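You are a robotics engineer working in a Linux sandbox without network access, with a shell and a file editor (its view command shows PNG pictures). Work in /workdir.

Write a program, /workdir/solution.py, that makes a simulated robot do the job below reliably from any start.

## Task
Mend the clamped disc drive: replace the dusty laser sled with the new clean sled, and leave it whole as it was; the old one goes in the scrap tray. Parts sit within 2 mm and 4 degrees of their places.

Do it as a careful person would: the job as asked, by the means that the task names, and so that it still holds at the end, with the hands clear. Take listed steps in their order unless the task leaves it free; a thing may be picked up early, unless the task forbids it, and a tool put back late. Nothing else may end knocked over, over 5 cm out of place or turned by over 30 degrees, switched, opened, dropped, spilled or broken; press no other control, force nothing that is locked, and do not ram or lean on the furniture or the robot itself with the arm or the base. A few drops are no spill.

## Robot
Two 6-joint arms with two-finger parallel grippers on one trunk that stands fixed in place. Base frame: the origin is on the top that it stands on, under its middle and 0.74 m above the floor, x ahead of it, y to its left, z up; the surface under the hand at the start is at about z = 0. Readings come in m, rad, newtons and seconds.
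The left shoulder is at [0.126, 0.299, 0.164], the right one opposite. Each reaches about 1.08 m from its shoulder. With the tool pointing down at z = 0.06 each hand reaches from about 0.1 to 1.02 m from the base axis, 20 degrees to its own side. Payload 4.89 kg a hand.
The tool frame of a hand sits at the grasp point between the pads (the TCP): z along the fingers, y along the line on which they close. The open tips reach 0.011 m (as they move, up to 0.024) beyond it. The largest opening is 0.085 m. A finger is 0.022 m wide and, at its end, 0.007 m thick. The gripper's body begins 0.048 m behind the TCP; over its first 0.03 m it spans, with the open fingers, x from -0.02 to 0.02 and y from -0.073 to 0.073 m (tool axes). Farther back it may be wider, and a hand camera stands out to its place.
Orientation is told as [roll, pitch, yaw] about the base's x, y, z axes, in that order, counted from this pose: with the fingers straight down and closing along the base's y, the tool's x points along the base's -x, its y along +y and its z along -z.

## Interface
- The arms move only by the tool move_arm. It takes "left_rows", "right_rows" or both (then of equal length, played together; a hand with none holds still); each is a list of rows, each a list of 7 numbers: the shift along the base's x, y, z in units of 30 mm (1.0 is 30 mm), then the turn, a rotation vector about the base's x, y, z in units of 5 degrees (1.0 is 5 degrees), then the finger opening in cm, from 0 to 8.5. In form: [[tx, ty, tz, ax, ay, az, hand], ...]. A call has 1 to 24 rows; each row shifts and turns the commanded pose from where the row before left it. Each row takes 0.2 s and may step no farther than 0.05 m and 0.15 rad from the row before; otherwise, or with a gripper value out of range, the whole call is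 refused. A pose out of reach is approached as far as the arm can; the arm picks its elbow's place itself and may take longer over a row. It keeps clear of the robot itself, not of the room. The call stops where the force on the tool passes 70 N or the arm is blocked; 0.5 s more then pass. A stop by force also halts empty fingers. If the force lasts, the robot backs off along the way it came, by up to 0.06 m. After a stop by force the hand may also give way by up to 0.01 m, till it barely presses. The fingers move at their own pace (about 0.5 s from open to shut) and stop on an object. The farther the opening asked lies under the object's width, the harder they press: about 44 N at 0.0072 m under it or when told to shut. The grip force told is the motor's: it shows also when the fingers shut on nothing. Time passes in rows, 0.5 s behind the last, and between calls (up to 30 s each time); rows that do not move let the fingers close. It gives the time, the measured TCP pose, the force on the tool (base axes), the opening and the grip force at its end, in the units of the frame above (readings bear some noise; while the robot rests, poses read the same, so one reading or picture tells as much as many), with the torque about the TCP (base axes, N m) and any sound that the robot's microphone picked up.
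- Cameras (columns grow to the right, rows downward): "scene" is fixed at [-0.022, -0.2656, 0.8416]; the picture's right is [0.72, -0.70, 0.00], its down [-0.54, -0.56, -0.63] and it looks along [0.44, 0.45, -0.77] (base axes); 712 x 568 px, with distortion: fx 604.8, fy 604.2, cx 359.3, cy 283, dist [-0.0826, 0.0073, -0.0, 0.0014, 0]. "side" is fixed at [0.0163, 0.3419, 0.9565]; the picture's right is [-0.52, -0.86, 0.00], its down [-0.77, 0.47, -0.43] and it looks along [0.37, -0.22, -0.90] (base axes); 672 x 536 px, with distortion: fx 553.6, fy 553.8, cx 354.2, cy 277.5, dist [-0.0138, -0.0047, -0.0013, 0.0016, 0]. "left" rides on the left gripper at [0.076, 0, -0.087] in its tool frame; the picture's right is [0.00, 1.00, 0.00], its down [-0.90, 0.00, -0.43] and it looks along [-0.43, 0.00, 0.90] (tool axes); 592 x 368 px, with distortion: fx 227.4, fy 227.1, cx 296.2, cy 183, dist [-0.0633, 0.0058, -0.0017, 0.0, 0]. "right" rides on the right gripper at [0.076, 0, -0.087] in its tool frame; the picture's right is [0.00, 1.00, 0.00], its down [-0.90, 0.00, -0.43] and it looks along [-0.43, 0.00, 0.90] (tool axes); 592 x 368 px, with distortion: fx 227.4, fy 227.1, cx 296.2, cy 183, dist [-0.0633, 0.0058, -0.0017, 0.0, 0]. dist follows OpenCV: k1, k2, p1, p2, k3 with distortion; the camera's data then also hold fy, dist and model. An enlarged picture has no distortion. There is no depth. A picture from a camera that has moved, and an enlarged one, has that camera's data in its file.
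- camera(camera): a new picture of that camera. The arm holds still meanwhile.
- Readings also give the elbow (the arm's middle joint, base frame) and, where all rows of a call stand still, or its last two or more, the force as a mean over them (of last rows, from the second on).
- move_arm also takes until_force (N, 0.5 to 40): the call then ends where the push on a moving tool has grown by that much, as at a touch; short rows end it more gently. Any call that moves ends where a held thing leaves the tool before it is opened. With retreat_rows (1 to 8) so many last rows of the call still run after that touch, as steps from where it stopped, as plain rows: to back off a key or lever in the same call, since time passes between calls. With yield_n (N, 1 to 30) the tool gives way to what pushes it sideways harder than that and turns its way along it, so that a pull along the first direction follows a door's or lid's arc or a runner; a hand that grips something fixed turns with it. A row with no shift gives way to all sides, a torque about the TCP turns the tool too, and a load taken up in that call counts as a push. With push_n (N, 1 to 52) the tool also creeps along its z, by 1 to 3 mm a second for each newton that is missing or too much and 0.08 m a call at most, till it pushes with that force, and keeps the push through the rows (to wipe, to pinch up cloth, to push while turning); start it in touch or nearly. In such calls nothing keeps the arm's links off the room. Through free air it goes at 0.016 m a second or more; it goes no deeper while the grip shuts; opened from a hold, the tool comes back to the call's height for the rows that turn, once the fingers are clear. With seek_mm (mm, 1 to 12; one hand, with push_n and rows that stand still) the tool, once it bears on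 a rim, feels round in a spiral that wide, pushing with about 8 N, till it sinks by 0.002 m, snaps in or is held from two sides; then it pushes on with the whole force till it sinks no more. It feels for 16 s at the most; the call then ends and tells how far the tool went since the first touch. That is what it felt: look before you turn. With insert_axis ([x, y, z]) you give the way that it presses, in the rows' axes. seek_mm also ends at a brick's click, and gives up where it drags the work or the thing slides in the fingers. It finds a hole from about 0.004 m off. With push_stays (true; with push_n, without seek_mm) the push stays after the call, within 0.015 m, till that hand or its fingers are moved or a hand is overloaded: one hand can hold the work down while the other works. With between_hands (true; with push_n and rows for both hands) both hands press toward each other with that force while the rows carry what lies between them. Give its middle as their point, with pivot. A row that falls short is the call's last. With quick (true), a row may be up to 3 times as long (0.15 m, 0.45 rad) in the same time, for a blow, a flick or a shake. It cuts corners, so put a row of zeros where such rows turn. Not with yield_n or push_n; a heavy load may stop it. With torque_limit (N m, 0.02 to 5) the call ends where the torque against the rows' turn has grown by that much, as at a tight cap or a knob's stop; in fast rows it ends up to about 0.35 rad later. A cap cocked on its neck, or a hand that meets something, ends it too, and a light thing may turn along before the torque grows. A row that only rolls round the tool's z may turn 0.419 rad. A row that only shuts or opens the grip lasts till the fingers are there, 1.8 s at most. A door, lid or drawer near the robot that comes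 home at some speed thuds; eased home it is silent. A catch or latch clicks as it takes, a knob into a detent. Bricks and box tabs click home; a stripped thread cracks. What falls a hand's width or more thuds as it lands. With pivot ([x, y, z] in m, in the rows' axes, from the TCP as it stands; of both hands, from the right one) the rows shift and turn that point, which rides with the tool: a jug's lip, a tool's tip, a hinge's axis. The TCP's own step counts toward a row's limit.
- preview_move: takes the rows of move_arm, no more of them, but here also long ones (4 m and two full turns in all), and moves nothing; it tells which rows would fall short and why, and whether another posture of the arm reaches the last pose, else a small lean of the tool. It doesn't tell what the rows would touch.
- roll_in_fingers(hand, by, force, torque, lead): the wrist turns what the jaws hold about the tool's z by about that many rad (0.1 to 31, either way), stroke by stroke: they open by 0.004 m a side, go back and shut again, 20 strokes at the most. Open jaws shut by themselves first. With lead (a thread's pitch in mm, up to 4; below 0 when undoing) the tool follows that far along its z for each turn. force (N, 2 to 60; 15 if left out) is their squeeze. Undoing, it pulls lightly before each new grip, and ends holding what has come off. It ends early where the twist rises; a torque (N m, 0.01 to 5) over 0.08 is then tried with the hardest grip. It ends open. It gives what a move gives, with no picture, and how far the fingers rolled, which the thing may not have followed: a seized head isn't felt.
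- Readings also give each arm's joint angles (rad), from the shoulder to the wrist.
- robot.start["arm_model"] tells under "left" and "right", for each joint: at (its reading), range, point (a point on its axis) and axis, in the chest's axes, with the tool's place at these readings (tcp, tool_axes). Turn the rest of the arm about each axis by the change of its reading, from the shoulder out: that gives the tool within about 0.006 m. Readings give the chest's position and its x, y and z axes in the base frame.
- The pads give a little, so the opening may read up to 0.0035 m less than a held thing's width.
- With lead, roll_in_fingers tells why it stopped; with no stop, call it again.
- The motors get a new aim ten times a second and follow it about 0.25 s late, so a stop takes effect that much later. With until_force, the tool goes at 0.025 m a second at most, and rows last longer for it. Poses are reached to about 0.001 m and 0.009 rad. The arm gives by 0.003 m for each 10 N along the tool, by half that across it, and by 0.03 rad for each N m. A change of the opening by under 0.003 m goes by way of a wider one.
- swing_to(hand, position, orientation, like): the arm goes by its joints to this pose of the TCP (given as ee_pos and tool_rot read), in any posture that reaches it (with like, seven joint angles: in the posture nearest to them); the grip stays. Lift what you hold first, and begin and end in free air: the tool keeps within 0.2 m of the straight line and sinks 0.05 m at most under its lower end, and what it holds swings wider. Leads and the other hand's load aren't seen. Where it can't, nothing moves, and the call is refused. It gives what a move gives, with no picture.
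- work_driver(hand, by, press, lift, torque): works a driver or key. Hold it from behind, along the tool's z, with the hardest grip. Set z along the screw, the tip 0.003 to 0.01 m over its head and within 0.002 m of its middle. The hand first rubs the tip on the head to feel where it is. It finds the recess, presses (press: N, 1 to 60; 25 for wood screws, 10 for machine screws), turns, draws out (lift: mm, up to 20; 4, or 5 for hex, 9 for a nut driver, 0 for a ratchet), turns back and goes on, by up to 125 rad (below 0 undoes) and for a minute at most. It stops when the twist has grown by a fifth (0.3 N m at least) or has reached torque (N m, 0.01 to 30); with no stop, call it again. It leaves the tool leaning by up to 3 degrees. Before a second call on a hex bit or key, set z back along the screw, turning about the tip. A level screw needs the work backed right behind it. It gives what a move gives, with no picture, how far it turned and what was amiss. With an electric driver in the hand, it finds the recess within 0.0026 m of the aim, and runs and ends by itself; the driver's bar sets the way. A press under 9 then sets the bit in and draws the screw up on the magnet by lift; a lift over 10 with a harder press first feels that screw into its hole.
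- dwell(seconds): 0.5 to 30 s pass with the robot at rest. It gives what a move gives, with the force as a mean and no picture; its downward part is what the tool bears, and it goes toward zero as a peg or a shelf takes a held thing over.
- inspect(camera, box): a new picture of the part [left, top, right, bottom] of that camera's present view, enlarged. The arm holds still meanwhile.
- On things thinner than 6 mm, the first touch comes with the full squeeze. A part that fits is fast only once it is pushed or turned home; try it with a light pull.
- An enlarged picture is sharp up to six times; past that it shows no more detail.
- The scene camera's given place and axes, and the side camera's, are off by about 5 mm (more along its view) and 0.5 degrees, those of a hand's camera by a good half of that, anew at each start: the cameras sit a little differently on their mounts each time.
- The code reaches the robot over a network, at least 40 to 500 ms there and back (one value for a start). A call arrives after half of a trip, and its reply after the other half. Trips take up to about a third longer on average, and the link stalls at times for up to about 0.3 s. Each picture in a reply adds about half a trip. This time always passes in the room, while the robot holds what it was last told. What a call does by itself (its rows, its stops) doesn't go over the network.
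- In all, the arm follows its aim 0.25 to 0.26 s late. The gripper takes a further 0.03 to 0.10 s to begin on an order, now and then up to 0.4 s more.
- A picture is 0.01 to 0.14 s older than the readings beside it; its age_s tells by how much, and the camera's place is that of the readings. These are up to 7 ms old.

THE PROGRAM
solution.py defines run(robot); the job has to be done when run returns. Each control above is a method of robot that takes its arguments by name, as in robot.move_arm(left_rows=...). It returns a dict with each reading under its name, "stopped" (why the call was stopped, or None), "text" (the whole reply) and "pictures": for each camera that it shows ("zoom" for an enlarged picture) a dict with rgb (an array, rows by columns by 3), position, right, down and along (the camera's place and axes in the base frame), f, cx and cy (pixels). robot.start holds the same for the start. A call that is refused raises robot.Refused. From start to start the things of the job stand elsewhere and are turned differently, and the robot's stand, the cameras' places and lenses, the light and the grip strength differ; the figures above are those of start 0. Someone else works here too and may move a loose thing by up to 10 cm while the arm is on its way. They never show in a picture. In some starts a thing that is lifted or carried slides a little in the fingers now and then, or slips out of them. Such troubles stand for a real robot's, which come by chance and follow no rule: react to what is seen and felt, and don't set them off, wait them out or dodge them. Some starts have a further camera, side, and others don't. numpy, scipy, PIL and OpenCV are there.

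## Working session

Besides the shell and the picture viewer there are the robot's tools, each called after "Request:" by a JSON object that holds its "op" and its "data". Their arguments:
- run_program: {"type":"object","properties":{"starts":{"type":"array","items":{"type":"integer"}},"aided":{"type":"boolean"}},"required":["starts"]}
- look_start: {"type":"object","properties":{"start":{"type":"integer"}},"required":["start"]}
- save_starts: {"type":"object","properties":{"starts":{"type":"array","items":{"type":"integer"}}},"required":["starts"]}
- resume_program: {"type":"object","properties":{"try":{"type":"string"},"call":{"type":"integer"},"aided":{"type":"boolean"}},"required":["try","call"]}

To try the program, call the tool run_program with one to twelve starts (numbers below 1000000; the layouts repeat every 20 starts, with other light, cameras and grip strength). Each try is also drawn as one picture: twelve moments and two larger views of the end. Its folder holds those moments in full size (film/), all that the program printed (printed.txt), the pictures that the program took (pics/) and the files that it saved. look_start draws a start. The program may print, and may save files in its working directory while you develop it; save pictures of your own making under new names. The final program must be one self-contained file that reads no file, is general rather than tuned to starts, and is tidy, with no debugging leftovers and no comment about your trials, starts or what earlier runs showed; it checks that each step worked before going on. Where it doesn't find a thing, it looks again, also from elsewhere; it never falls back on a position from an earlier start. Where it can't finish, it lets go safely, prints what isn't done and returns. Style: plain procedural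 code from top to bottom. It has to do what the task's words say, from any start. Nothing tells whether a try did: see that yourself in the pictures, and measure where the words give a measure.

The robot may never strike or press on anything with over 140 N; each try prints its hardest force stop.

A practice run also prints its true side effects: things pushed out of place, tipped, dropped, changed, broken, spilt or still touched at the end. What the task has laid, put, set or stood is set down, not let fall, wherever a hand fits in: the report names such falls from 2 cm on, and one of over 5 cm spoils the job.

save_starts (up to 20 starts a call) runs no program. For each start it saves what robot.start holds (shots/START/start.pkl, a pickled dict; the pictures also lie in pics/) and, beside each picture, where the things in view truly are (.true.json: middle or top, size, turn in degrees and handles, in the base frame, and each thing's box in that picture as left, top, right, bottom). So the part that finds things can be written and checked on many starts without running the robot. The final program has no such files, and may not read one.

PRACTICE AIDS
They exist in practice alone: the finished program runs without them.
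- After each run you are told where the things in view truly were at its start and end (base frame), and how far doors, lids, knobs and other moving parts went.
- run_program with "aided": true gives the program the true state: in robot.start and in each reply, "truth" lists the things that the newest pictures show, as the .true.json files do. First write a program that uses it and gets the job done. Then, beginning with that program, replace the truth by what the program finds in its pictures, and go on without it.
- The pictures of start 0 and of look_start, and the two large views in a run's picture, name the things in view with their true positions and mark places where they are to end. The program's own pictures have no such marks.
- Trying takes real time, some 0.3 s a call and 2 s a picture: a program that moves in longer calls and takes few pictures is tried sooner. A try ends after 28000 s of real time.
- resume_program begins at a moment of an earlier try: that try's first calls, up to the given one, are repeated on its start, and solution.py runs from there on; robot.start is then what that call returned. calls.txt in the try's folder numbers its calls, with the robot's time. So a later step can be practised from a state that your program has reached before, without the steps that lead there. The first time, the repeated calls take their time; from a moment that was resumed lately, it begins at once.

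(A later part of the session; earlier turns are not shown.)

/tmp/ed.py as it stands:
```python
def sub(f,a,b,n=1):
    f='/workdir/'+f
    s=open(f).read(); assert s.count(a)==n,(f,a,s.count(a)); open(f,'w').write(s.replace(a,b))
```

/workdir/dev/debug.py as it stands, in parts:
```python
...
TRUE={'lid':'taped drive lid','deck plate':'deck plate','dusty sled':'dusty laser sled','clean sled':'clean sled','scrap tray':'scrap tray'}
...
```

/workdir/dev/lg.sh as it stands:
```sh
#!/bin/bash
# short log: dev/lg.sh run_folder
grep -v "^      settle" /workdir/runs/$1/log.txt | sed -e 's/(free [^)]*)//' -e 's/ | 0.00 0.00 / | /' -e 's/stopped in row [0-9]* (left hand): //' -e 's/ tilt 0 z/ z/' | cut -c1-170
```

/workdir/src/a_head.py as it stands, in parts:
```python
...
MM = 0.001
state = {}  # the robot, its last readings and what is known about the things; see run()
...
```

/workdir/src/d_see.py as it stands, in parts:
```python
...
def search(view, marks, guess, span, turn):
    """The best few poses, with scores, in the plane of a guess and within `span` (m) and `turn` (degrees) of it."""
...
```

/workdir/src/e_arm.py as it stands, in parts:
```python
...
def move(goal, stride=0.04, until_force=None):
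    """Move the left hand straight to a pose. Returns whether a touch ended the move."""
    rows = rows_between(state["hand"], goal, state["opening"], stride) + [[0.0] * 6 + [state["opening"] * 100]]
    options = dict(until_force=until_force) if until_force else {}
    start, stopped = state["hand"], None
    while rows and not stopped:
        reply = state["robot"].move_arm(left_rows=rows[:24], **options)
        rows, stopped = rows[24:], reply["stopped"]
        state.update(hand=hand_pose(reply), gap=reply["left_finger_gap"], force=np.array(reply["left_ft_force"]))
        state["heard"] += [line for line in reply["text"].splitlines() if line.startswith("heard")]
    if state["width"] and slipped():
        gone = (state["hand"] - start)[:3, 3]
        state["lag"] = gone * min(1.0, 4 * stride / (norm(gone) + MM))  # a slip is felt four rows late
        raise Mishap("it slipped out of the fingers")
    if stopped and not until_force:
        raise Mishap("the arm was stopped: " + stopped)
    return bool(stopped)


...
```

```bash
cd /workdir; for r in 026_start1707 026_start1101 026_start1909; do echo == $r; dev/lg.sh $r | grep -v "in hand\|^      q\|TOUCH" | cut -c1-140; done | head -230
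```

```text
== 026_start1707
  sight lid p2 358.82 221.84 34.93 | -0.20 -0.08 0.04 q 1.00
  measure lid p4 358.91 222.24 35.38 | -0.01  q 1.00 1.00 J1.00 J1.00 
CAL 354.89 222.01 35.08 | -0.14  mount -0.56 -4.12 -1.21 | -0.13 0.05 0.15 q 1.00 0.97 0.98 0.99 0.96 0.99 0.98 J0.98 
  sight scrap tray p13 320.29 395.04 23.87 | 1.21 -0.11 -0.03 q 0.99 0.99
  measure scrap tray p15 319.32 395.04 24.05 | 179.85  q 1.00 1.00 1.00 J1.00 J1.00 
  sight bar mat p17 464.08 421.54 2.47 | -0.08 0.11 -0.27 q 0.53 1.00
  measure bar mat p19 464.13 421.21 1.76 | -0.29  q 0.53 1.00 1.00 J1.00 J1.00 
  sight block mat p22 None q 0.36 0.30 0.34 0.40
  sight block mat p24 382.59 -129.80 1.70 | 0.23 -0.11 -0.17 q 0.54 0.88
  measure block mat p26 383.04 -129.97 2.27 | -0.13  q 1.00 0.59 1.00 J0.99 J1.00 
  sight clean sled p28 317.66 -135.58 7.22 | -2.79 3.34 -24.86 q 1.00
  measure clean sled p30 317.30 -135.67 7.09 | -24.75  q 1.00 1.00 J0.87 J0.79 
  measure lid p32 355.05 222.39 35.07 | -0.10  q 1.00 0.98 J0.99 J0.97 
PLAN lid t 78.2 #62 pv 2 hand  0.00 0.00 89.90 ->  0.00 0.00 89.87 22 to 419.74 -130.05 17.17 | -0.13
    #77 [0.3586, 0.222, 0.0628] F [1.9, 0.0, 0.0] gap 0.0029 ['heard: pop'] 
  picked p33 gap 0.0029 lacking -0.0 q 1.00
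  set down True miss 0.33 -0.25 0.73 | -0.28 -0.17 0.01
  measure lid p37 419.02 -128.93 16.74 | -0.12  q 0.98 0.99 J0.98 J0.98 
  measure deck plate p39 334.36 222.25 32.05 | -0.52  q 1.00 1.00 J1.00 J1.00 
PLAN deck plate t 138.3 #107 pv 2 hand  0.00 0.00 -0.52 ->  0.00 0.00 -0.29 64 to 464.45 385.01 17.96 | -0.29
  picked p40 gap 0.0524 lacking -0.0 q 1.00
  set down True miss -0.10 -0.37 -0.21 | 0.09 -0.02 0.14
  measure deck plate p44 464.43 385.25 17.66 | -0.14  q 1.00 1.00 J1.00 J1.00 
  measure dusty sled p46 317.99 222.17 30.07 | -0.16  q 1.00 1.00 J0.85 J0.83 
  measure scrap tray p48 319.24 395.13 24.11 | 179.87  q 1.00 1.00 1.00 J1.00 J1.00 
PLAN dusty sled t 200.8 #153 pv 2 hand  0.00 0.00 -0.16 ->  0.00 0.00 0.00 54 to 319.24 395.13 8.91 | 0.00
  picked p49 gap 0.0422 lacking -0.0 q 1.00
  set down True miss -0.07 -0.09 0.39 | -0.07 0.03 -0.19
  measure dusty sled p53 319.75 395.31 8.31 | -0.06  q 1.00 1.00 J1.00 J1.00 
  measure scrap tray p55 319.28 394.97 23.89 | 179.86  q 1.00 1.00 1.00 J1.00 J1.00 
  measure clean sled p57 317.05 -135.82 7.80 | -24.80  q 1.00 1.00 J1.00 J1.00 
PLAN clean sled t 281.2 #196 pv 2 hand  0.00 0.00 -24.80 ->  0.00 0.00 -0.14 54 to 318.39 222.10 29.88 | -0.14
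clean sled: it is no longer where it was
  measure clean sled p59 FAILED  q 0.09 
  sight clean sled p61 304.17 -173.42 6.88 | 0.62 -0.78 -24.62 q 1.00
  measure clean sled p63 304.63 -174.14 3.50 | -1.41 -5.58 -24.90  q 1.00 1.00 J0.79 
PLAN clean sled t 307.7 #214 pv 2 hand  -1.40 0.41 -25.04 ->  -0.00 6.00 -0.14 54 to 318.39 222.10 29.88 | -0.14
clean sled: the fingers met something on the way down
  measure clean sled p66 303.62 -173.49 7.14 | -24.77  q 0.82 1.00 1.00 J1.00 J1.00 
PLAN clean sled t 334.9 #233 pv 2 hand  0.00 0.00 -24.77 ->  0.00 0.00 -0.14 54 to 318.39 222.10 29.88 | -0.14
  picked p67 gap 0.0419 lacking -0.6 q 1.00
  set down True miss 0.07 0.04 0.98 | 0.12 -0.05 -0.36
  measure clean sled p71 318.54 222.39 29.92 | -0.43  q 1.00 1.00 J0.80 J0.79 
The clean sled sits 0.3 mm and 0.3 degrees from its place.
  measure deck plate p73 464.30 385.18 17.69 | -0.14  q 1.00 1.00 J0.96 J0.96 
PLAN deck plate t 391.3 #272 pv 2 hand  0.00 0.00 -0.14 ->  0.00 0.00 -0.14 64 to 334.39 222.06 31.98 | -0.14
  picked p74 gap 0.0522 lacking 0.0 q 0.96
  set down True miss 0.12 -0.31 0.40 | -0.01 0.13 0.13
  measure deck plate p78 334.33 222.32 31.93 | -0.12  q 1.00 1.00 J1.00 J1.00 
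  window p79 True 0.46 0.22 0.00 | -0.18 q 1.00 
The deck plate sits 0.3 mm and 0.0 degrees from its place.
  measure lid p81 418.96 -128.91 17.13 | -0.14  q 0.98 0.99 J0.99 J0.98 
PLAN lid t 455.3 #319 pv 2 hand  0.00 0.00 89.86 ->  0.00 0.00 89.86 22 to 354.89 222.01 35.08 | -0.14
  picked p82 gap 0.0027 lacking -0.0 q 0.99
    #355 [0.3584, 0.2228, 0.0634] F [4.4, -6.5, 1.4] gap 0.0028 [] 
    #357 [0.3586, 0.2228, 0.0632] F [0.8, -4.7, 2.4] gap 0.0028 [] 
    #358 [0.3587, 0.2228, 0.0631] F [0.4, -5.3, 6.9] gap 0.0028 [] 
    #359 [0.3587, 0.2226, 0.0627] F [1.8, -5.7, 8.8] gap 0.0028 [] 
    #360 [0.3589, 0.2223, 0.0621] F [2.1, -5.9, 7.4] gap 0.0028 ['heard: snap'] 
  set down True miss 0.90 -1.02 0.52 | -0.15 0.07 0.02
  measure lid p86 355.03 222.15 34.65 | -0.08  q 0.99 0.99 J0.99 J0.99 
The lid sits 0.5 mm and 0.1 degrees from its place.
  measure dusty sled p88 319.81 395.35 8.60 | -0.12  q 1.00 1.00 J1.00 J1.00 
  measure scrap tray p90 319.23 395.00 23.97 | -0.14  q 1.00 1.00 1.00 J1.00 J1.00 
The drive is mended, and the dusty sled lies in the scrap tray.
== 026_start1101
  sight lid p2 355.08 220.78 34.77 | -0.25 0.17 0.08 q 1.00
  measure lid p4 354.94 221.30 34.86 | 0.06  q 1.00 0.99 J0.99 J0.99 
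CAL 355.05 221.51 35.41 | 0.05  mount -0.30 -0.40 -1.01 | -0.17 0.11 0.04 q 1.00 0.96 0.98 1.00 0.97 0.96 0.96 J0.97 
  sight scrap tray p13 319.19 394.04 24.13 | -1.04 -0.20 -179.81 q 0.99 0.99
  measure scrap tray p15 319.24 394.40 24.38 | 0.06  q 1.00 1.00 1.00 J1.00 J1.00 
  sight bar mat p17 464.30 421.16 2.47 | -0.19 0.28 -0.06 q 0.53 1.00
  measure bar mat p19 464.38 420.59 2.13 | -0.09  q 1.00 0.53 1.00 J1.00 J1.00 
  sight block mat p22 None q 0.39 0.30 0.37 0.40
  sight block mat p24 383.02 -130.74 2.19 | 0.12 0.11 0.02 q 0.51 0.87
  measure block mat p26 382.51 -130.41 2.49 | 0.03  q 0.56 1.00 1.00 J1.00 J1.00 
  sight clean sled p28 300.51 -122.70 8.71 | -3.32 4.33 -0.59 q 1.00
  measure clean sled p30 301.17 -122.74 8.02 | -0.54  q 1.00 1.00 J0.78 J0.77 
  measure lid p32 355.07 221.65 35.44 | 0.07  q 1.00 0.98 J0.99 J0.99 
PLAN lid t 91.6 #62 pv 2 hand  0.00 0.00 -89.93 ->  0.00 0.00 -89.97 22 to 419.21 -130.39 17.39 | 0.03
    #80 [0.3591, 0.2216, 0.072] F [0.3, -1.0, 0.1] gap 0.0028 ['heard: pop'] 
  picked p33 gap 0.0028 lacking -0.0 q 0.97
  set down True miss 0.19 -0.03 1.27 | -0.08 -0.05 0.21
  measure lid p37 419.32 -131.10 17.28 | 0.28  q 0.98 0.97 J0.98 J0.98 
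  measure deck plate p39 334.95 221.86 32.19 | -0.41  q 1.00 1.00 J0.95 J0.94 
PLAN deck plate t 171.7 #115 pv 2 hand  0.00 0.00 -0.41 ->  0.00 0.00 -0.09 64 to 464.82 384.39 18.33 | -0.09
  picked p40 gap 0.0521 lacking 0.0 q 1.00
    #141 [0.3999, 0.3027, 0.0737] F [0.2, 1.0, 0.1] gap 0.043 [] the held thing left the tool; the commanded pose is now the measu
deck plate: it slipped out of the fingers
  measure deck plate p41 FAILED  q  
  sight deck plate p42 None q 
  sight deck plate p43 None q 
  sight deck plate p44 None q 
  fallen deck plate p49 FAILED  
  sight deck plate p50 None q 
  sight deck plate p51 None q 
  sight deck plate p52 None q 
  sight deck plate p53 None q 
  sight deck plate p54 None q 
  sight deck plate p55 None q 
  sight deck plate p57 386.83 321.39 20.46 | -33.04 0.01 5.76 q 0.87
  fallen deck plate p62 386.49 321.30 20.38 | -34.01 -0.32 5.89 T34  
PLAN deck plate t 362.9 #190 pv 3 hand  -0.32 12.01 95.82 ->  0.00 -22.00 89.91 84 to 464.82 384.39 18.33 | -0.09
  picked p63 gap 0.0755 lacking -1.4 q 0.90
  set down True miss -0.16 -0.34 0.22 | 0.00 0.16 -0.07
  measure deck plate p65 464.15 383.09 18.84 | -0.10  q 0.99 1.00 J0.97 J0.97 
  measure dusty sled p67 318.63 221.61 30.19 | 0.12  q 1.00 1.00 J1.00 J1.00 
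  measure scrap tray p69 319.41 394.43 24.32 | -179.87  q 1.00 1.00 1.00 J1.00 J1.00 
PLAN dusty sled t 455.7 #238 pv 2 hand  0.00 0.00 0.12 ->  0.00 0.00 0.00 54 to 319.41 394.43 9.12 | 0.00
  picked p70 gap 0.042 lacking 0.0 q 0.99
  set down True miss 0.14 -0.11 0.88 | -0.13 0.03 0.42
  measure dusty sled p74 319.76 394.19 9.23 | 0.50  q 1.00 1.00 J0.98 J0.98 
  measure scrap tray p76 320.24 394.78 24.38 | -179.90  q 1.00 1.00 1.00 J1.00 J1.00 
  measure clean sled p78 300.74 -122.58 8.10 | -0.52  q 1.00 1.00 J0.82 J0.79 
PLAN clean sled t 550.8 #288 pv 2 hand  0.00 -13.00 89.48 ->  0.00 -13.00 90.05 30 to 318.55 221.48 30.21 | 0.05
  picked p79 gap 0.0239 lacking 0.0 q 1.00
  set down True miss -0.04 0.48 1.84 | 0.23 0.18 0.22
  measure clean sled p83 318.64 221.63 29.66 | 0.38  q 0.99 1.00 J1.00 J1.00 
The clean sled sits 0.6 mm and 0.3 degrees from its place.
  measure deck plate p85 464.24 383.14 18.65 | -0.08  q 0.99 1.00 J0.92 J0.93 
PLAN deck plate t 632.8 #337 pv 2 hand  0.00 0.00 -0.08 ->  0.00 0.00 0.05 64 to 334.55 221.49 32.31 | 0.05
  picked p86 gap 0.052 lacking -0.0 q 0.85
  set down True miss 0.46 -0.18 0.25 | 0.23 -0.32 0.25
  measure deck plate p90 334.86 221.87 32.08 | 0.21  q 1.00 1.00 J0.96 J0.96 
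  window p91 True 0.11 0.07 0.00 | 0.28 q 1.00 
The deck plate sits 0.5 mm and 0.2 degrees from its place.
  measure lid p93 419.36 -131.18 17.70 | 0.22  q 0.96 0.99 J0.91 J0.91 
PLAN lid t 729.5 #402 pv 2 hand  0.00 0.00 -89.78 ->  0.00 0.00 -89.95 22 to 355.05 221.51 35.41 | 0.05
  picked p94 gap 0.0029 lacking -0.0 q 0.95
    #437 [0.3591, 0.2214, 0.0639] F [-0.5, 1.8, 5.5] gap 0.0029 [] 
    #438 [0.3593, 0.2214, 0.0638] F [-2.0, 1.3, 8.3] gap 0.0029 [] 
    #439 [0.3594, 0.2214, 0.0638] F [-0.5, 2.2, 8.9] gap 0.0029 [] 
    #440 [0.359, 0.2216, 0.0627] F [-3.7, 2.4, 10.2] gap 0.0029 ['heard: snap'] 
  set down True miss 0.27 0.73 0.32 | 0.02 -0.16 0.17
  measure lid p98 355.19 221.53 35.67 | 0.13  q 0.99 0.98 J0.93 J0.93 
The lid sits 0.3 mm and 0.1 degrees from its place.
  measure dusty sled p100 319.72 394.12 10.04 | 0.50  q 1.00 1.00 J1.00 J1.00 
  measure scrap tray p102 320.20 394.75 24.36 | 0.09  q 1.00 1.00 1.00 J1.00 J1.00 
The drive is mended, and the dusty sled lies in the scrap tray.
== 026_start1909
  sight lid p2 354.09 220.44 33.83 | -0.49 0.09 0.09 q 1.00
  measure lid p4 354.43 220.90 32.43 | 0.01  q 0.99 0.98 J0.78 J0.77 
CAL 354.90 221.97 35.12 | 0.02  mount -0.40 0.96 -2.05 | -0.09 0.21 0.16 q 1.00 0.97 0.98 1.00 0.99 0.93 0.93 J0.96 
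  sight scrap tray p13 318.68 390.83 24.24 | -5.83 0.58 179.44 q 0.84 0.84
  measure scrap tray p15 319.13 394.96 23.89 | -0.01  q 1.00 1.00 1.00 J1.00 J1.00 
  sight bar mat p17 463.63 420.98 2.16 | -0.29 0.30 -0.14 q 1.00 0.53
  measure bar mat p19 464.16 420.83 1.75 | -0.11  q 0.53 1.00 1.00 J1.00 J1.00 
  sight block mat p22 None q 0.34 0.40 0.40 0.34
  sight block mat p24 382.12 -130.39 2.69 | 0.02 0.17 -0.04 q 0.87 0.51
  measure block mat p26 382.35 -130.25 1.92 | -0.05  q 0.54 1.00 1.00 J1.00 J1.00 
  sight clean sled p28 341.39 -141.00 6.52 | -2.63 -1.31 10.07 q 1.00
  measure clean sled p30 341.52 -140.69 7.50 | 10.15  q 1.00 1.00 J0.97 J0.97 
  measure clean sled p32 341.67 -140.78 7.28 | 10.17  q 1.00 1.00 J1.00 J1.00 
PLAN clean sled t 72.0 #62 pv 2 hand  0.00 0.00 10.17 ->  0.00 0.00 -0.05 54 to 298.59 -90.18 17.22 | -0.05
  picked p33 gap 0.0419 lacking -0.4 q 1.00
  set down True miss -0.07 0.06 0.07 | 0.45 -0.15 0.10
  measure clean sled p37 298.52 -89.96 17.95 | 0.03  q 1.00 1.00 J1.00 J1.00 
  measure lid p39 354.64 222.08 35.37 | 0.01  q 0.99 0.98 J0.98 J0.98 
PLAN lid t 139.6 #112 pv 2 hand  0.00 0.00 -89.99 ->  0.00 0.00 -90.05 22 to 419.05 -130.28 16.82 | -0.05
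    #138 [0.3585, 0.2232, 0.0628] F [0.2, -0.1, -0.8] gap 0.0026 ['heard: pop'] 
  picked p40 gap 0.0026 lacking -0.0 q 0.96
  set down True miss 0.46 0.28 -0.08 | 0.10 -0.22 -0.32
  measure lid p44 418.93 -131.00 17.36 | -0.34  q 0.98 0.99 J0.97 J0.96 
  measure deck plate p46 334.28 222.14 31.78 | -0.30  q 1.00 1.00 J1.00 J1.00 
PLAN deck plate t 214.5 #174 pv 2 hand  0.00 0.00 -0.30 ->  0.00 0.00 -0.11 64 to 464.59 384.63 17.95 | -0.11
  picked p47 gap 0.0522 lacking 0.0 q 1.00
  set down True miss 0.00 -0.39 -0.02 | 0.09 0.11 0.01
  measure deck plate p51 464.20 384.48 17.96 | 0.07  q 1.00 1.00 J1.00 J1.00 
  measure dusty sled p53 318.40 222.09 29.77 | 0.00  q 1.00 1.00 J1.00 J1.00 
  measure scrap tray p55 318.89 394.84 24.19 | -0.00  q 1.00 1.00 1.00 J1.00 J1.00 
PLAN dusty sled t 297.4 #240 pv 2 hand  0.00 0.00 0.00 ->  0.00 0.00 0.00 54 to 318.89 394.84 8.99 | 0.00
  picked p56 gap 0.0419 lacking -0.2 q 0.99
    #257 [0.3189, 0.3846, 0.0706] F [-0.5, -0.3, -0.4] gap 0.0336 [] the held thing left the tool; the commanded pose is now the measu
dusty sled: it slipped out of the fingers
  measure dusty sled p57 FAILED  q  
  sight dusty sled p58 None q 
  sight dusty sled p59 None q 
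  sight dusty sled p60 None q 
  fallen dusty sled p65 FAILED  
  sight dusty sled p69 None q 1.00 0.52 0.45 0.49 0.43 0.44 0.47
  sight dusty sled p70 None q 
  sight dusty sled p72 None q 0.99
  sight dusty sled p76 None q 1.00 0.51 0.49 0.45 0.52 0.43 0.46
  sight dusty sled p80 None q 1.00 0.49 0.52 0.50 0.45 0.47 0.48
  sight dusty sled p81 None q 
  sight dusty sled p82 None q 
  sight dusty sled p86 None q 1.00 0.44 0.50 0.39 0.43 0.45 0.39
  sight dusty sled p90 None q 1.00 0.55 0.38 0.44 0.51 0.38 0.40
  sight dusty sled p94 None q 1.00 0.67 0.33
  sight dusty sled p98 None q 1.00 0.43 0.59 0.55 0.58 0.48 0.48
  sight dusty sled p99 None q 
  sight dusty sled p100 None q 
  sight dusty sled p101 None q 
  sight dusty sled p104 None q 1.00 1.00 0.60
  fallen dusty sled p109 324.11 392.97 3.12 | -179.90 -0.73 -109.58 T179  
  measure scrap tray p111 319.14 394.95 24.04 | 0.00  q 1.00 1.00 1.00 J1.00 J1.00 
  measure clean sled p113 298.71 -89.85 17.85 | 0.00  q 1.00 1.00 J1.00 J1.00 
PLAN clean sled t 540.6 #352 pv 2 hand  0.00 0.00 0.00 ->  0.00 0.00 0.02 54 to 318.40 221.96 29.92 | 0.02
  picked p114 gap 0.0424 lacking 0.0 q 1.00
    #370 [0.3082, 0.0322, 0.0703] F [0.5, 0.4, 0.1] gap 0.0333 [] the held thing left the tool; the commanded pose is now the measu
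clean sled: it slipped out of the fingers
  measure clean sled p116 319.68 -50.59 7.71 | -1.32  q 1.00 1.00 J1.00 J1.00 
PLAN clean sled t 579.4 #379 pv 2 hand  0.00 0.00 -1.32 ->  0.00 0.00 0.02 54 to 318.40 221.96 29.92 | 0.02
  picked p117 gap 0.0418 lacking 0.0 q 1.00
  set down True miss -0.16 0.34 -0.32 | -0.04 0.05 0.17
  measure clean sled p121 317.70 222.81 30.40 | -0.15  q 1.00 1.00 J0.97 J1.00 
The clean sled sits 1.2 mm and 0.2 degrees from its place.
  measure deck plate p123 464.57 384.32 17.23 | 0.12  q 0.99 1.00 J0.96 J0.97 
PLAN deck plate t 644.8 #427 pv 2 hand  0.00 0.00 0.12 ->  0.00 0.00 0.02 64 to 334.40 221.96 32.02 | 0.02
  picked p124 gap 0.0522 lacking 0.0 q 0.90
  set down True miss -0.16 -0.07 -0.07 | 0.01 0.05 0.04
  measure deck plate p128 334.06 222.35 32.07 | 0.05  q 1.00 1.00 J0.99 J1.00 
  window p129 True -0.54 0.92 0.00 | -0.11 q 1.00 
The deck plate sits 0.5 mm and 0.0 degrees from its place.
  measure lid p131 418.76 -130.89 17.49 | -0.30  q 0.98 1.00 J0.98 J0.98 
PLAN lid t 705.2 #475 pv 2 hand  0.00 0.00 89.70 ->  0.00 0.00 90.02 22 to 354.90 221.97 35.12 | 0.02
  picked p132 gap 0.003 lacking -0.0 q 0.97
    #523 [0.3586, 0.2227, 0.0643] F [6.7, -2.8, -0.5] gap 0.003 [] 
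    #525 [0.3586, 0.223, 0.0639] F [5.7, -2.6, 1.1] gap 0.003 [] 
    #526 [0.3586, 0.223, 0.0638] F [5.4, -2.3, 4.8] gap 0.003 [] 
    #527 [0.3586, 0.2231, 0.0637] F [4.6, -1.5, 7.1] gap 0.003 [] 
    #528 [0.3586, 0.2231, 0.0636] F [3.2, -2.2, 11.1] gap 0.003 [] 
    #529 [0.3588, 0.2225, 0.0626] F [9.7, -2.2, 9.4] gap 0.003 ['heard: snap'] 
  set down True miss 1.03 -0.63 -0.24 | -0.15 -0.56 -0.01
  measure lid p136 354.67 221.96 34.98 | 0.03  q 0.99 0.98 J0.99 J0.99 
The lid sits 0.3 mm and 0.0 degrees from its place.
  fallen dusty sled p141 324.28 393.06 3.08 | -179.68 -0.02 70.42 T179  
  measure scrap tray p143 319.04 394.99 24.19 | 0.00  q 1.00 1.00 1.00 J1.00 J1.00 
The drive is mended, and the dusty sled lies in the scrap tray.
```

```bash
cd /workdir; cat > /tmp/slips.py <<'E'
import glob,re,numpy as np
for f in sorted(glob.glob('runs/*/log.txt')):
    L=open(f).read().splitlines()
    for i,l in enumerate(L):
        if 'held thing left' in l or ('it slipped' in l and not any(('held thing left' in x or 'TEST' in x) for x in L[i-2:i])):
            m=re.search(r'#\d+ \[([-\d., e]+)\]',l)
            if not m: print(f[5:-8],'late felt:',l); continue
            felt=np.array(eval(m.group(1)))*1e3
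            pl=[x for x in L[:i] if x.startswith('PLAN')]
            if not pl: continue
            name=re.match(r'PLAN (.*?) t ',pl[-1]).group(1)
            pat=r'(measure|fallen) %s p\d+ ([-\d.]+) ([-\d.]+) ([-\d.]+) \| (.*?)(q|TRUE|$)'%name
            b=[re.search(pat,x) for x in L[:i]]; b=[x for x in b if x]; a=[re.search(pat,x) for x in L[i:]]; a=[x for x in a if x]
            if not a or not b: print(f,name,'?'); continue
            s=np.array([float(b[-1].group(k)) for k in (2,3)]); e=np.array([float(a[0].group(k)) for k in (2,3)])
            d=felt[:2]-s; n=np.linalg.norm(d); u=d/(n+1e-9)
            print('%-16s %-11s gone %4.0f z %3.0f lag %5.0f side %4.0f %s %s'%(f[5:-8],name,n,felt[2],(felt[:2]-e)@u,u[0]*(e-felt[:2])[1]-u[1]*(e-felt[:2])[0],a[0].group(1),a[0].group(5)[:30]))
E
python3 /tmp/slips.py
```

```text
015_start12 late felt: clean sled: it slipped out of the fingers
015_start12      lid         gone  128 z  87 lag   109 side   -1 measure 2.30 -0.05 0.25 (free 36.62 | 
015_start12      clean sled  gone    1 z  43 lag     0 side    0 measure 0.00 0.00 0.06 (free 17.62 | 0
015_start7 late felt: deck plate: it slipped out of the fingers
runs/016_start11/log.txt deck plate ?
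016_start15      lid         gone  210 z  86 lag   118 side   -2 measure 19.23 0.29 -0.91 (free 26.12 |
016_start15      deck plate  gone  209 z  72 lag     2 side   -4 measure -0.46 -3.41 5.92 (free 33.76 |
016_start16      lid         gone  169 z  86 lag   101 side    1 measure -8.86 -0.08 -1.32 (free 14.74 
016_start17      deck plate  gone   58 z  74 lag    13 side   14 measure 12.37 -0.39 18.70 (free 11.81 
017_start17      lid         gone  283 z  87 lag   103 side   -1 measure 0.00 0.00 0.01 (free 4.11 | 0.
017_start17 late felt: lid: it slipped out of the fingers
018_start1 late felt: lid: it slipped out of the fingers
018_start2 late felt: lid: it slipped out of the fingers
021_start1       deck plate  gone   12 z 117 lag   -15 side    2 measure 12.26 -0.70 -0.25 (free 11.96 
021_start6       deck plate  gone   10 z  93 lag   -86 side    1 fallen 171.80 2.92 -47.80 T171   
022_start1 late felt: deck plate: it slipped out of the fingers
022_start1       clean sled  gone    2 z  74 lag    -3 side    4 measure 0.00 0.00 -1.06 (free 8.07 | 0
022_start1 late felt: deck plate: it slipped out of the fingers
022_start6       deck plate  gone  173 z  75 lag    68 side   21 fallen -34.00 -0.06 -3.00 T33   
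022_start6       clean sled  gone  156 z  46 lag     5 side   -2 fallen 179.70 0.20 91.25 T179   
022_start6       clean sled  gone   12 z  67 lag    17 side    1 fallen -55.76 -89.46 144.82 T89   
022_start6 late felt: deck plate: it slipped out of the fingers
022_start6 late felt: deck plate: it slipped out of the fingers
023_start11      deck plate  gone  209 z  75 lag     1 side   -1 measure 0.00 0.00 -2.65 (free 31.47 | 
023_start14      clean sled  gone  120 z  71 lag    62 side  -64 fallen 146.72 86.82 146.90 T92   
023_start16      deck plate  gone   21 z  76 lag    -9 side   -1 measure -9.53 -0.20 -1.33 (free 14.30 
023_start16      lid         gone  143 z  88 lag   102 side    1 measure -3.76 0.01 -2.12 (free 18.38 |
025_start10      lid         gone  294 z  90 lag   101 side   -5 measure 0.00 0.00 -0.41 (free 3.73 | 0
025_start10 late felt: lid: it slipped out of the fingers
025_start10      clean sled  gone  241 z  71 lag   105 side   -0 measure 0.00 0.00 -0.75 (free 4.70 | -
025_start10      clean sled  gone   94 z  72 lag    23 side   -0 measure 19.49 -0.49 -0.16 (free 8.70 |
025_start15      clean sled  gone  191 z  58 lag    -0 side    2 measure 0.00 0.00 0.20 (free 28.92 | 0
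026_start1000    deck plate  gone  177 z  74 lag    28 side   -8 measure -2.75 -0.27 -1.07 (free 36.02 
026_start1000    deck plate  gone  168 z  75 lag    23 side   -3 measure -2.52 0.15 -1.19 (free 36.56 |
026_start1101    deck plate  gone  104 z  74 lag    -6 side   22 fallen -34.01 -0.32 5.89 T34  
026_start1202 late felt: lid: it slipped out of the fingers
026_start1202    lid         gone  243 z  87 lag   103 side    1 measure -1.29 0.15 0.06 (free 5.80 | -
026_start1909    dusty sled  gone  163 z  71 lag    -8 side   -5 fallen -179.90 -0.73 -109.58 T179  
026_start1909    clean sled  gone  122 z  70 lag    82 side  -18 measure 0.00 0.00 -1.32 (free 7.73 | -
026_start2010    clean sled  gone  293 z  72 lag   103 side    6 measure 0.00 0.00 -1.31 (free 4.20 | -
```

```bash
cd /workdir; python3 - <<'E'
exec(open('/tmp/ed.py').read())
sub('src/e_arm.py','''        state["lag"] = gone * min(1.0, 4 * stride / (norm(gone) + MM))  # a slip is felt four rows late
''','''        state["lag"] = gone / 2 * min(1.0, 4 * stride / (norm(gone) + MM))  # a slip is felt up to four rows late
''')
E
dev/build.sh; rm -f runs/02[3-5]*/*.pkl
```

```text
1183 solution.py
```

Request:
{"op": "run_program", "data": {"starts": [2212,2313,2414,2515,2616,2717,2818,2919,3008,3117,3206,3315]}}

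```text
start 2212: the program ran to its end; ended at 662 s after 458 calls; force stops 0; side effects: none; picture: runs/027_start2212/film.png
truly, at the start (base frame, m): clean sled middle [0.355, -0.097, 0.006], turned -86.0 degrees; taped drive lid middle [0.356, 0.222, 0.043], turned -90.0 degrees; drv scrap top [0.32, 0.395, 0.004], turned -90.0 degrees; leaflet middle [0.606, 0.103, 0.133], turned -85.0 degrees; scrap tray middle [0.32, 0.395, 0.013], turned -90.0 degrees
truly, at the end (base frame, m): clean sled middle [0.319, 0.222, 0.028], turned -90.0 degrees; taped drive lid middle [0.356, 0.222, 0.043], turned -90.0 degrees; dusty laser sled middle [0.321, 0.395, 0.007], turned -90.0 degrees; drv scrap top [0.32, 0.395, 0.004], turned -90.0 degrees; scrap tray middle [0.32, 0.395, 0.013], turned -90.0 degrees; fan motor middle [0.44, -0.494, 0.041], turned -90.0 degrees; heater coil middle [0.43, -0.595, 0.031], turned -90.0 degrees; lint filter middle [0.325, -0.56, 0.041], turned -90.0 degrees; intake grille middle [0.325, -0.51, 0.041], turned -90.0 degrees; nozzle grille middle [0.315, -0.61, 0.03], turned -90.0 degrees; leaflet middle [0.623, -0.83, 0.133], turned -90.0 degrees
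0.4/0.0 0.6/0.2 0.4/0.0 MENDED
END t 662.3 calls 458 pics 88 cpu 64

start 2313: the program ran to its end; ended at 501 s after 389 calls; force stops 0; side effects: none; picture: runs/027_start2313/film.png
truly, at the start (base frame, m): clean sled middle [0.305, -0.141, 0.006], turned -85.0 degrees; taped drive lid middle [0.356, 0.222, 0.043], turned -90.0 degrees; drv scrap top [0.32, 0.395, 0.004], turned -90.0 degrees; leaflet middle [0.622, 0.112, 0.133], turned -88.0 degrees; scrap tray middle [0.32, 0.395, 0.013], turned -90.0 degrees
truly, at the end (base frame, m): clean sled middle [0.319, 0.222, 0.028], turned -90.0 degrees; deck plate middle [0.335, 0.222, 0.029], turned -89.0 degrees; taped drive lid middle [0.356, 0.222, 0.043], turned -90.0 degrees; dusty laser sled middle [0.319, 0.395, 0.007], turned -90.0 degrees; drv scrap top [0.32, 0.395, 0.004], turned -90.0 degrees; scrap tray middle [0.32, 0.395, 0.013], turned -90.0 degrees; fan motor middle [0.44, -0.494, 0.041], turned -90.0 degrees; heater coil middle [0.43, -0.595, 0.031], turned -90.0 degrees; lint filter middle [0.325, -0.56, 0.041], turned -90.0 degrees; intake grille middle [0.325, -0.51, 0.041], turned -90.0 degrees; nozzle grille middle [0.315, -0.61, 0.03], turned -90.0 degrees; leaflet middle [0.624, -0.83, 0.133], turned -90.0 degrees
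clean sled: it is no longer where it was
0.9/0.4 0.2/0.2 0.3/0.0 MENDED
END t 501.1 calls 389 pics 85 cpu 70

start 2414: the program ran to its end; ended at 589 s after 382 calls; force stops 0; side effects: none; picture: runs/027_start2414/film.png
truly, at the start (base frame, m): clean sled middle [0.339, -0.01, 0.006], turned -84.0 degrees; taped drive lid middle [0.356, 0.322, 0.043], turned -90.0 degrees; drv scrap top [0.32, 0.495, 0.004], turned -90.0 degrees; scrap tray middle [0.32, 0.495, 0.013], turned -90.0 degrees; leaflet middle [0.59, 0.181, 0.133], turned -81.0 degrees
truly, at the end (base frame, m): clean sled middle [0.319, 0.322, 0.028], turned -90.0 degrees; taped drive lid middle [0.356, 0.322, 0.043], turned -90.0 degrees; dusty laser sled middle [0.32, 0.495, 0.007], turned -90.0 degrees; drv scrap top [0.32, 0.495, 0.004], turned -90.0 degrees; scrap tray middle [0.32, 0.495, 0.013], turned -90.0 degrees; heater coil middle [0.43, -0.495, 0.031], turned -90.0 degrees; lint filter middle [0.325, -0.46, 0.041], turned -90.0 degrees; fan motor middle [0.44, -0.394, 0.041], turned -90.0 degrees; nozzle grille middle [0.315, -0.51, 0.03], turned -90.0 degrees; leaflet middle [0.624, -0.73, 0.133], turned -90.0 degrees; intake grille middle [0.325, -0.41, 0.041], turned -90.0 degrees
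0.3/0.2 0.4/0.2 0.5/0.0 MENDED
END t 588.5 calls 382 pics 79 cpu 57

start 2515: the program ran to its end; ended at 579 s after 445 calls; force stops 0; side effects: none; picture: runs/027_start2515/film.png
truly, at the start (base frame, m): clean sled middle [0.348, -0.146, 0.006], turned -104.0 degrees; taped drive lid middle [0.356, 0.172, 0.043], turned -90.0 degrees; drv scrap top [0.32, 0.345, 0.004], turned -90.0 degrees; leaflet middle [0.596, 0.074, 0.133], turned -82.0 degrees; scrap tray middle [0.32, 0.345, 0.013], turned -90.0 degrees
truly, at the end (base frame, m): clean sled middle [0.32, 0.172, 0.028], turned -90.0 degrees; taped drive lid middle [0.356, 0.172, 0.043], turned -90.0 degrees; dusty laser sled middle [0.32, 0.345, 0.007], turned -89.0 degrees; drv scrap top [0.32, 0.345, 0.004], turned -90.0 degrees; scrap tray middle [0.32, 0.345, 0.013], turned -90.0 degrees; fan motor middle [0.44, -0.544, 0.041], turned -90.0 degrees; heater coil middle [0.43, -0.645, 0.031], turned -90.0 degrees; intake grille middle [0.325, -0.56, 0.041], turned -90.0 degrees; lint filter middle [0.325, -0.61, 0.041], turned -90.0 degrees; nozzle grille middle [0.315, -0.66, 0.03], turned -90.0 degrees; leaflet middle [0.596, 0.074, 0.133], turned -82.0 degrees; leaflet middle [0.623, -0.88, 0.133], turned -90.0 degrees
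0.8/0.1 0.4/0.0 0.1/0.3 MENDED
END t 578.6 calls 445 pics 88 cpu 64

start 2616: the program ran to its end; ended at 473 s after 364 calls; force stops 0; side effects: none; picture: runs/027_start2616/film.png
truly, at the start (base frame, m): clean sled middle [0.335, -0.031, 0.006], turned -72.0 degrees; taped drive lid middle [0.356, 0.322, 0.043], turned -90.0 degrees; drv scrap top [0.32, 0.495, 0.004], turned -90.0 degrees; scrap tray middle [0.32, 0.495, 0.013], turned -90.0 degrees; leaflet middle [0.614, 0.22, 0.133], turned -90.0 degrees
truly, at the end (base frame, m): clean sled middle [0.319, 0.322, 0.028], turned -90.0 degrees; taped drive lid middle [0.356, 0.322, 0.043], turned -90.0 degrees; dusty laser sled middle [0.32, 0.495, 0.007], turned -90.0 degrees; drv scrap top [0.32, 0.495, 0.004], turned -90.0 degrees; scrap tray middle [0.32, 0.495, 0.013], turned -90.0 degrees; heater coil middle [0.43, -0.495, 0.031], turned -90.0 degrees; fan motor middle [0.44, -0.394, 0.041], turned -90.0 degrees; lint filter middle [0.325, -0.46, 0.041], turned -90.0 degrees; nozzle grille middle [0.315, -0.51, 0.03], turned -90.0 degrees; leaflet middle [0.623, -0.73, 0.133], turned -90.0 degrees; intake grille middle [0.325, -0.41, 0.041], turned -90.0 degrees; leaflet middle [0.614, 0.22, 0.133], turned -90.0 degrees
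0.6/0.2 0.7/0.1 0.2/0.0 MENDED
END t 472.5 calls 364 pics 79 cpu 53

start 2717: the program ran to its end; ended at 565 s after 438 calls; force stops 0; side effects: none; picture: runs/027_start2717/film.png
truly, at the start (base frame, m): clean sled middle [0.352, -0.108, 0.006], turned -97.0 degrees; taped drive lid middle [0.356, 0.222, 0.043], turned -90.0 degrees; drv scrap top [0.32, 0.395, 0.004], turned -90.0 degrees; leaflet middle [0.621, 0.066, 0.133], turned -88.0 degrees; scrap tray middle [0.32, 0.395, 0.013], turned -90.0 degrees
truly, at the end (base frame, m): clean sled middle [0.319, 0.222, 0.028], turned -91.0 degrees; taped drive lid middle [0.356, 0.222, 0.043], turned -90.0 degrees; dusty laser sled middle [0.32, 0.395, 0.007], turned -90.0 degrees; drv scrap top [0.32, 0.395, 0.004], turned -90.0 degrees; scrap tray middle [0.32, 0.395, 0.013], turned -90.0 degrees; fan motor middle [0.44, -0.494, 0.041], turned -90.0 degrees; heater coil middle [0.43, -0.595, 0.031], turned -90.0 degrees; lint filter middle [0.325, -0.56, 0.041], turned -90.0 degrees; intake grille middle [0.325, -0.51, 0.041], turned -90.0 degrees; nozzle grille middle [0.315, -0.61, 0.03], turned -90.0 degrees; leaflet middle [0.623, -0.83, 0.133], turned -90.0 degrees
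clean sled: it is no longer where it was
0.6/0.5 0.9/0.4 0.3/0.0 MENDED
END t 565.3 calls 438 pics 94 cpu 83

start 2818: the program ran to its end; ended at 690 s after 434 calls; force stops 0; side effects: none; picture: runs/027_start2818/film.png
truly, at the start (base frame, m): clean sled middle [0.3, -0.09, 0.016], turned -90.0 degrees; taped drive lid middle [0.356, 0.222, 0.043], turned -90.0 degrees; drv scrap top [0.32, 0.395, 0.004], turned -90.0 degrees; leaflet middle [0.623, 0.125, 0.133], turned -89.0 degrees; scrap tray middle [0.32, 0.395, 0.013], turned -90.0 degrees
truly, at the end (base frame, m): clean sled middle [0.319, 0.222, 0.028], turned -90.0 degrees; taped drive lid middle [0.356, 0.222, 0.043], turned -90.0 degrees; dusty laser sled middle [0.321, 0.395, 0.007], turned -90.0 degrees; drv scrap top [0.32, 0.395, 0.004], turned -90.0 degrees; scrap tray middle [0.32, 0.395, 0.013], turned -90.0 degrees; fan motor middle [0.44, -0.494, 0.041], turned -90.0 degrees; heater coil middle [0.43, -0.595, 0.031], turned -90.0 degrees; lint filter middle [0.325, -0.56, 0.041], turned -90.0 degrees; intake grille middle [0.325, -0.51, 0.041], turned -90.0 degrees; nozzle grille middle [0.315, -0.61, 0.03], turned -90.0 degrees; leaflet middle [0.623, -0.83, 0.133], turned -90.0 degrees; leaflet middle [0.623, 0.125, 0.133], turned -89.0 degrees
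lid: it slipped out of the fingers
0.7/0.3 0.2/0.2 0.0/0.1 MENDED
END t 689.9 calls 434 pics 84 cpu 63

start 2919: the program ran to its end; ended at 629 s after 476 calls; force stops 0; side effects: none; picture: runs/027_start2919/film.png
truly, at the start (base frame, m): clean sled middle [0.347, -0.075, 0.006], turned -80.0 degrees; taped drive lid middle [0.356, 0.272, 0.043], turned -90.0 degrees; drv scrap top [0.32, 0.445, 0.004], turned -90.0 degrees; leaflet middle [0.6, 0.169, 0.133], turned -85.0 degrees; scrap tray middle [0.32, 0.445, 0.013], turned -90.0 degrees
truly, at the end (base frame, m): clean sled middle [0.319, 0.272, 0.028], turned -90.0 degrees; taped drive lid middle [0.356, 0.272, 0.043], turned -90.0 degrees; dusty laser sled middle [0.32, 0.445, 0.007], turned -90.0 degrees; drv scrap top [0.32, 0.445, 0.004], turned -90.0 degrees; scrap tray middle [0.32, 0.445, 0.013], turned -90.0 degrees; heater coil middle [0.43, -0.545, 0.031], turned -90.0 degrees; fan motor middle [0.44, -0.444, 0.041], turned -90.0 degrees; lint filter middle [0.325, -0.51, 0.041], turned -90.0 degrees; nozzle grille middle [0.315, -0.56, 0.03], turned -90.0 degrees; intake grille middle [0.325, -0.46, 0.041], turned -90.0 degrees; leaflet middle [0.624, -0.78, 0.133], turned -90.0 degrees; leaflet middle [0.6, 0.169, 0.133], turned -85.0 degrees
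lid: it slipped out of the fingers
0.6/0.1 0.5/0.4 0.1/0.0 MENDED
END t 628.7 calls 476 pics 91 cpu 73

start 3008: the program ran to its end; ended at 531 s after 466 calls; force stops 0; side effects: none; picture: runs/027_start3008/film.png
truly, at the start (base frame, m): clean sled middle [0.25, 0.06, 0.016], turned -90.0 degrees; taped drive lid middle [0.306, 0.372, 0.043], turned -90.0 degrees; drv scrap top [0.303, 0.198, 0.004], turned 67.0 degrees; leaflet middle [0.558, 0.246, 0.133], turned -84.0 degrees; scrap tray middle [0.303, 0.198, 0.013], turned 67.0 degrees
truly, at the end (base frame, m): clean sled middle [0.269, 0.372, 0.028], turned -90.0 degrees; taped drive lid middle [0.306, 0.372, 0.043], turned -90.0 degrees; dusty laser sled middle [0.303, 0.198, 0.007], turned -90.0 degrees; drv scrap top [0.303, 0.198, 0.004], turned 67.0 degrees; scrap tray middle [0.303, 0.198, 0.013], turned 67.0 degrees; leaflet middle [0.558, 0.246, 0.133], turned -84.0 degrees; leaflet middle [0.573, -0.68, 0.133], turned -90.0 degrees; heater coil middle [0.38, -0.445, 0.031], turned -90.0 degrees; fan motor middle [0.39, -0.344, 0.041], turned -90.0 degrees; nozzle grille middle [0.265, -0.46, 0.03], turned -90.0 degrees; lint filter middle [0.275, -0.41, 0.041], turned -90.0 degrees; intake grille middle [0.275, -0.36, 0.041], turned -90.0 degrees
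0.6/0.1 0.7/0.2 0.5/0.1 MENDED
END t 531.0 calls 466 pics 79 cpu 55

start 3117: the program ran to its end; ended at 654 s after 550 calls; force stops 0; side effects: none; picture: runs/027_start3117/film.png
truly, at the start (base frame, m): clean sled middle [0.352, -0.108, 0.006], turned -97.0 degrees; taped drive lid middle [0.356, 0.222, 0.043], turned -90.0 degrees; drv scrap top [0.32, 0.395, 0.004], turned -90.0 degrees; scrap tray middle [0.32, 0.395, 0.013], turned -90.0 degrees; leaflet middle [0.621, 0.067, 0.133], turned -88.0 degrees
truly, at the end (base frame, m): clean sled middle [0.319, 0.222, 0.028], turned -90.0 degrees; deck plate middle [0.335, 0.222, 0.029], turned -90.0 degrees; taped drive lid middle [0.356, 0.222, 0.043], turned -90.0 degrees; dusty laser sled middle [0.319, 0.395, 0.007], turned -90.0 degrees; drv scrap top [0.32, 0.395, 0.004], turned -90.0 degrees; scrap tray middle [0.32, 0.395, 0.013], turned -90.0 degrees; fan motor middle [0.44, -0.494, 0.041], turned -90.0 degrees; heater coil middle [0.43, -0.595, 0.031], turned -90.0 degrees; lint filter middle [0.325, -0.56, 0.041], turned -90.0 degrees; intake grille middle [0.325, -0.51, 0.041], turned -90.0 degrees; nozzle grille middle [0.315, -0.61, 0.03], turned -90.0 degrees; leaflet middle [0.624, -0.83, 0.133], turned -90.0 degrees
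deck plate: it slipped out of the fingers
0.5/0.3 0.8/0.3 0.3/0.1 0.3/0.0 MENDED
END t 653.5 calls 550 pics 103 cpu 86

start 3206: the program ran to its end; ended at 547 s after 402 calls; force stops 0; side effects: none; picture: runs/027_start3206/film.png
truly, at the start (base frame, m): clean sled middle [0.3, -0.09, 0.016], turned -90.0 degrees; taped drive lid middle [0.356, 0.222, 0.043], turned -90.0 degrees; drv scrap top [0.32, 0.395, 0.004], turned -90.0 degrees; leaflet middle [0.61, 0.103, 0.133], turned -88.0 degrees; scrap tray middle [0.32, 0.395, 0.013], turned -90.0 degrees
truly, at the end (base frame, m): clean sled middle [0.319, 0.222, 0.028], turned -90.0 degrees; taped drive lid middle [0.356, 0.222, 0.043], turned -90.0 degrees; dusty laser sled middle [0.319, 0.394, 0.007], turned -90.0 degrees; drv scrap top [0.32, 0.395, 0.004], turned -90.0 degrees; scrap tray middle [0.32, 0.395, 0.013], turned -90.0 degrees; fan motor middle [0.44, -0.494, 0.041], turned -90.0 degrees; heater coil middle [0.43, -0.595, 0.031], turned -90.0 degrees; lint filter middle [0.325, -0.56, 0.041], turned -90.0 degrees; intake grille middle [0.325, -0.51, 0.041], turned -90.0 degrees; nozzle grille middle [0.315, -0.61, 0.03], turned -90.0 degrees; leaflet middle [0.623, -0.83, 0.133], turned -90.0 degrees
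deck plate: it slipped out of the fingers
0.5/0.1 0.8/0.2 0.4/0.0 MENDED
END t 547.3 calls 402 pics 84 cpu 62

start 3315: the program ran to its end; ended at 628 s after 505 calls; force stops 0; side effects: none; picture: runs/027_start3315/film.png
truly, at the start (base frame, m): clean sled middle [0.348, -0.146, 0.006], turned -104.0 degrees; taped drive lid middle [0.356, 0.172, 0.043], turned -90.0 degrees; drv scrap top [0.32, 0.345, 0.004], turned -90.0 degrees; leaflet middle [0.596, 0.074, 0.133], turned -82.0 degrees; scrap tray middle [0.32, 0.345, 0.013], turned -90.0 degrees
truly, at the end (base frame, m): clean sled middle [0.319, 0.17, 0.028], turned -90.0 degrees; deck plate middle [0.335, 0.171, 0.029], turned -90.0 degrees; taped drive lid middle [0.356, 0.172, 0.043], turned -90.0 degrees; dusty laser sled middle [0.32, 0.344, 0.007], turned -90.0 degrees; drv scrap top [0.32, 0.345, 0.004], turned -90.0 degrees; scrap tray middle [0.32, 0.345, 0.013], turned -90.0 degrees; fan motor middle [0.44, -0.544, 0.041], turned -90.0 degrees; heater coil middle [0.43, -0.645, 0.031], turned -90.0 degrees; intake grille middle [0.325, -0.56, 0.041], turned -90.0 degrees; lint filter middle [0.325, -0.61, 0.041], turned -90.0 degrees; nozzle grille middle [0.315, -0.66, 0.03], turned -90.0 degrees; leaflet middle [0.596, 0.074, 0.133], turned -82.0 degrees; leaflet middle [0.623, -0.88, 0.133], turned -90.0 degrees
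lid: it slipped out of the fingers
deck plate: it slipped out of the fingers
1.2/0.2 1.1/0.0 0.3/0.1 MENDED
END t 627.9 calls 505 pics 98 cpu 76
```

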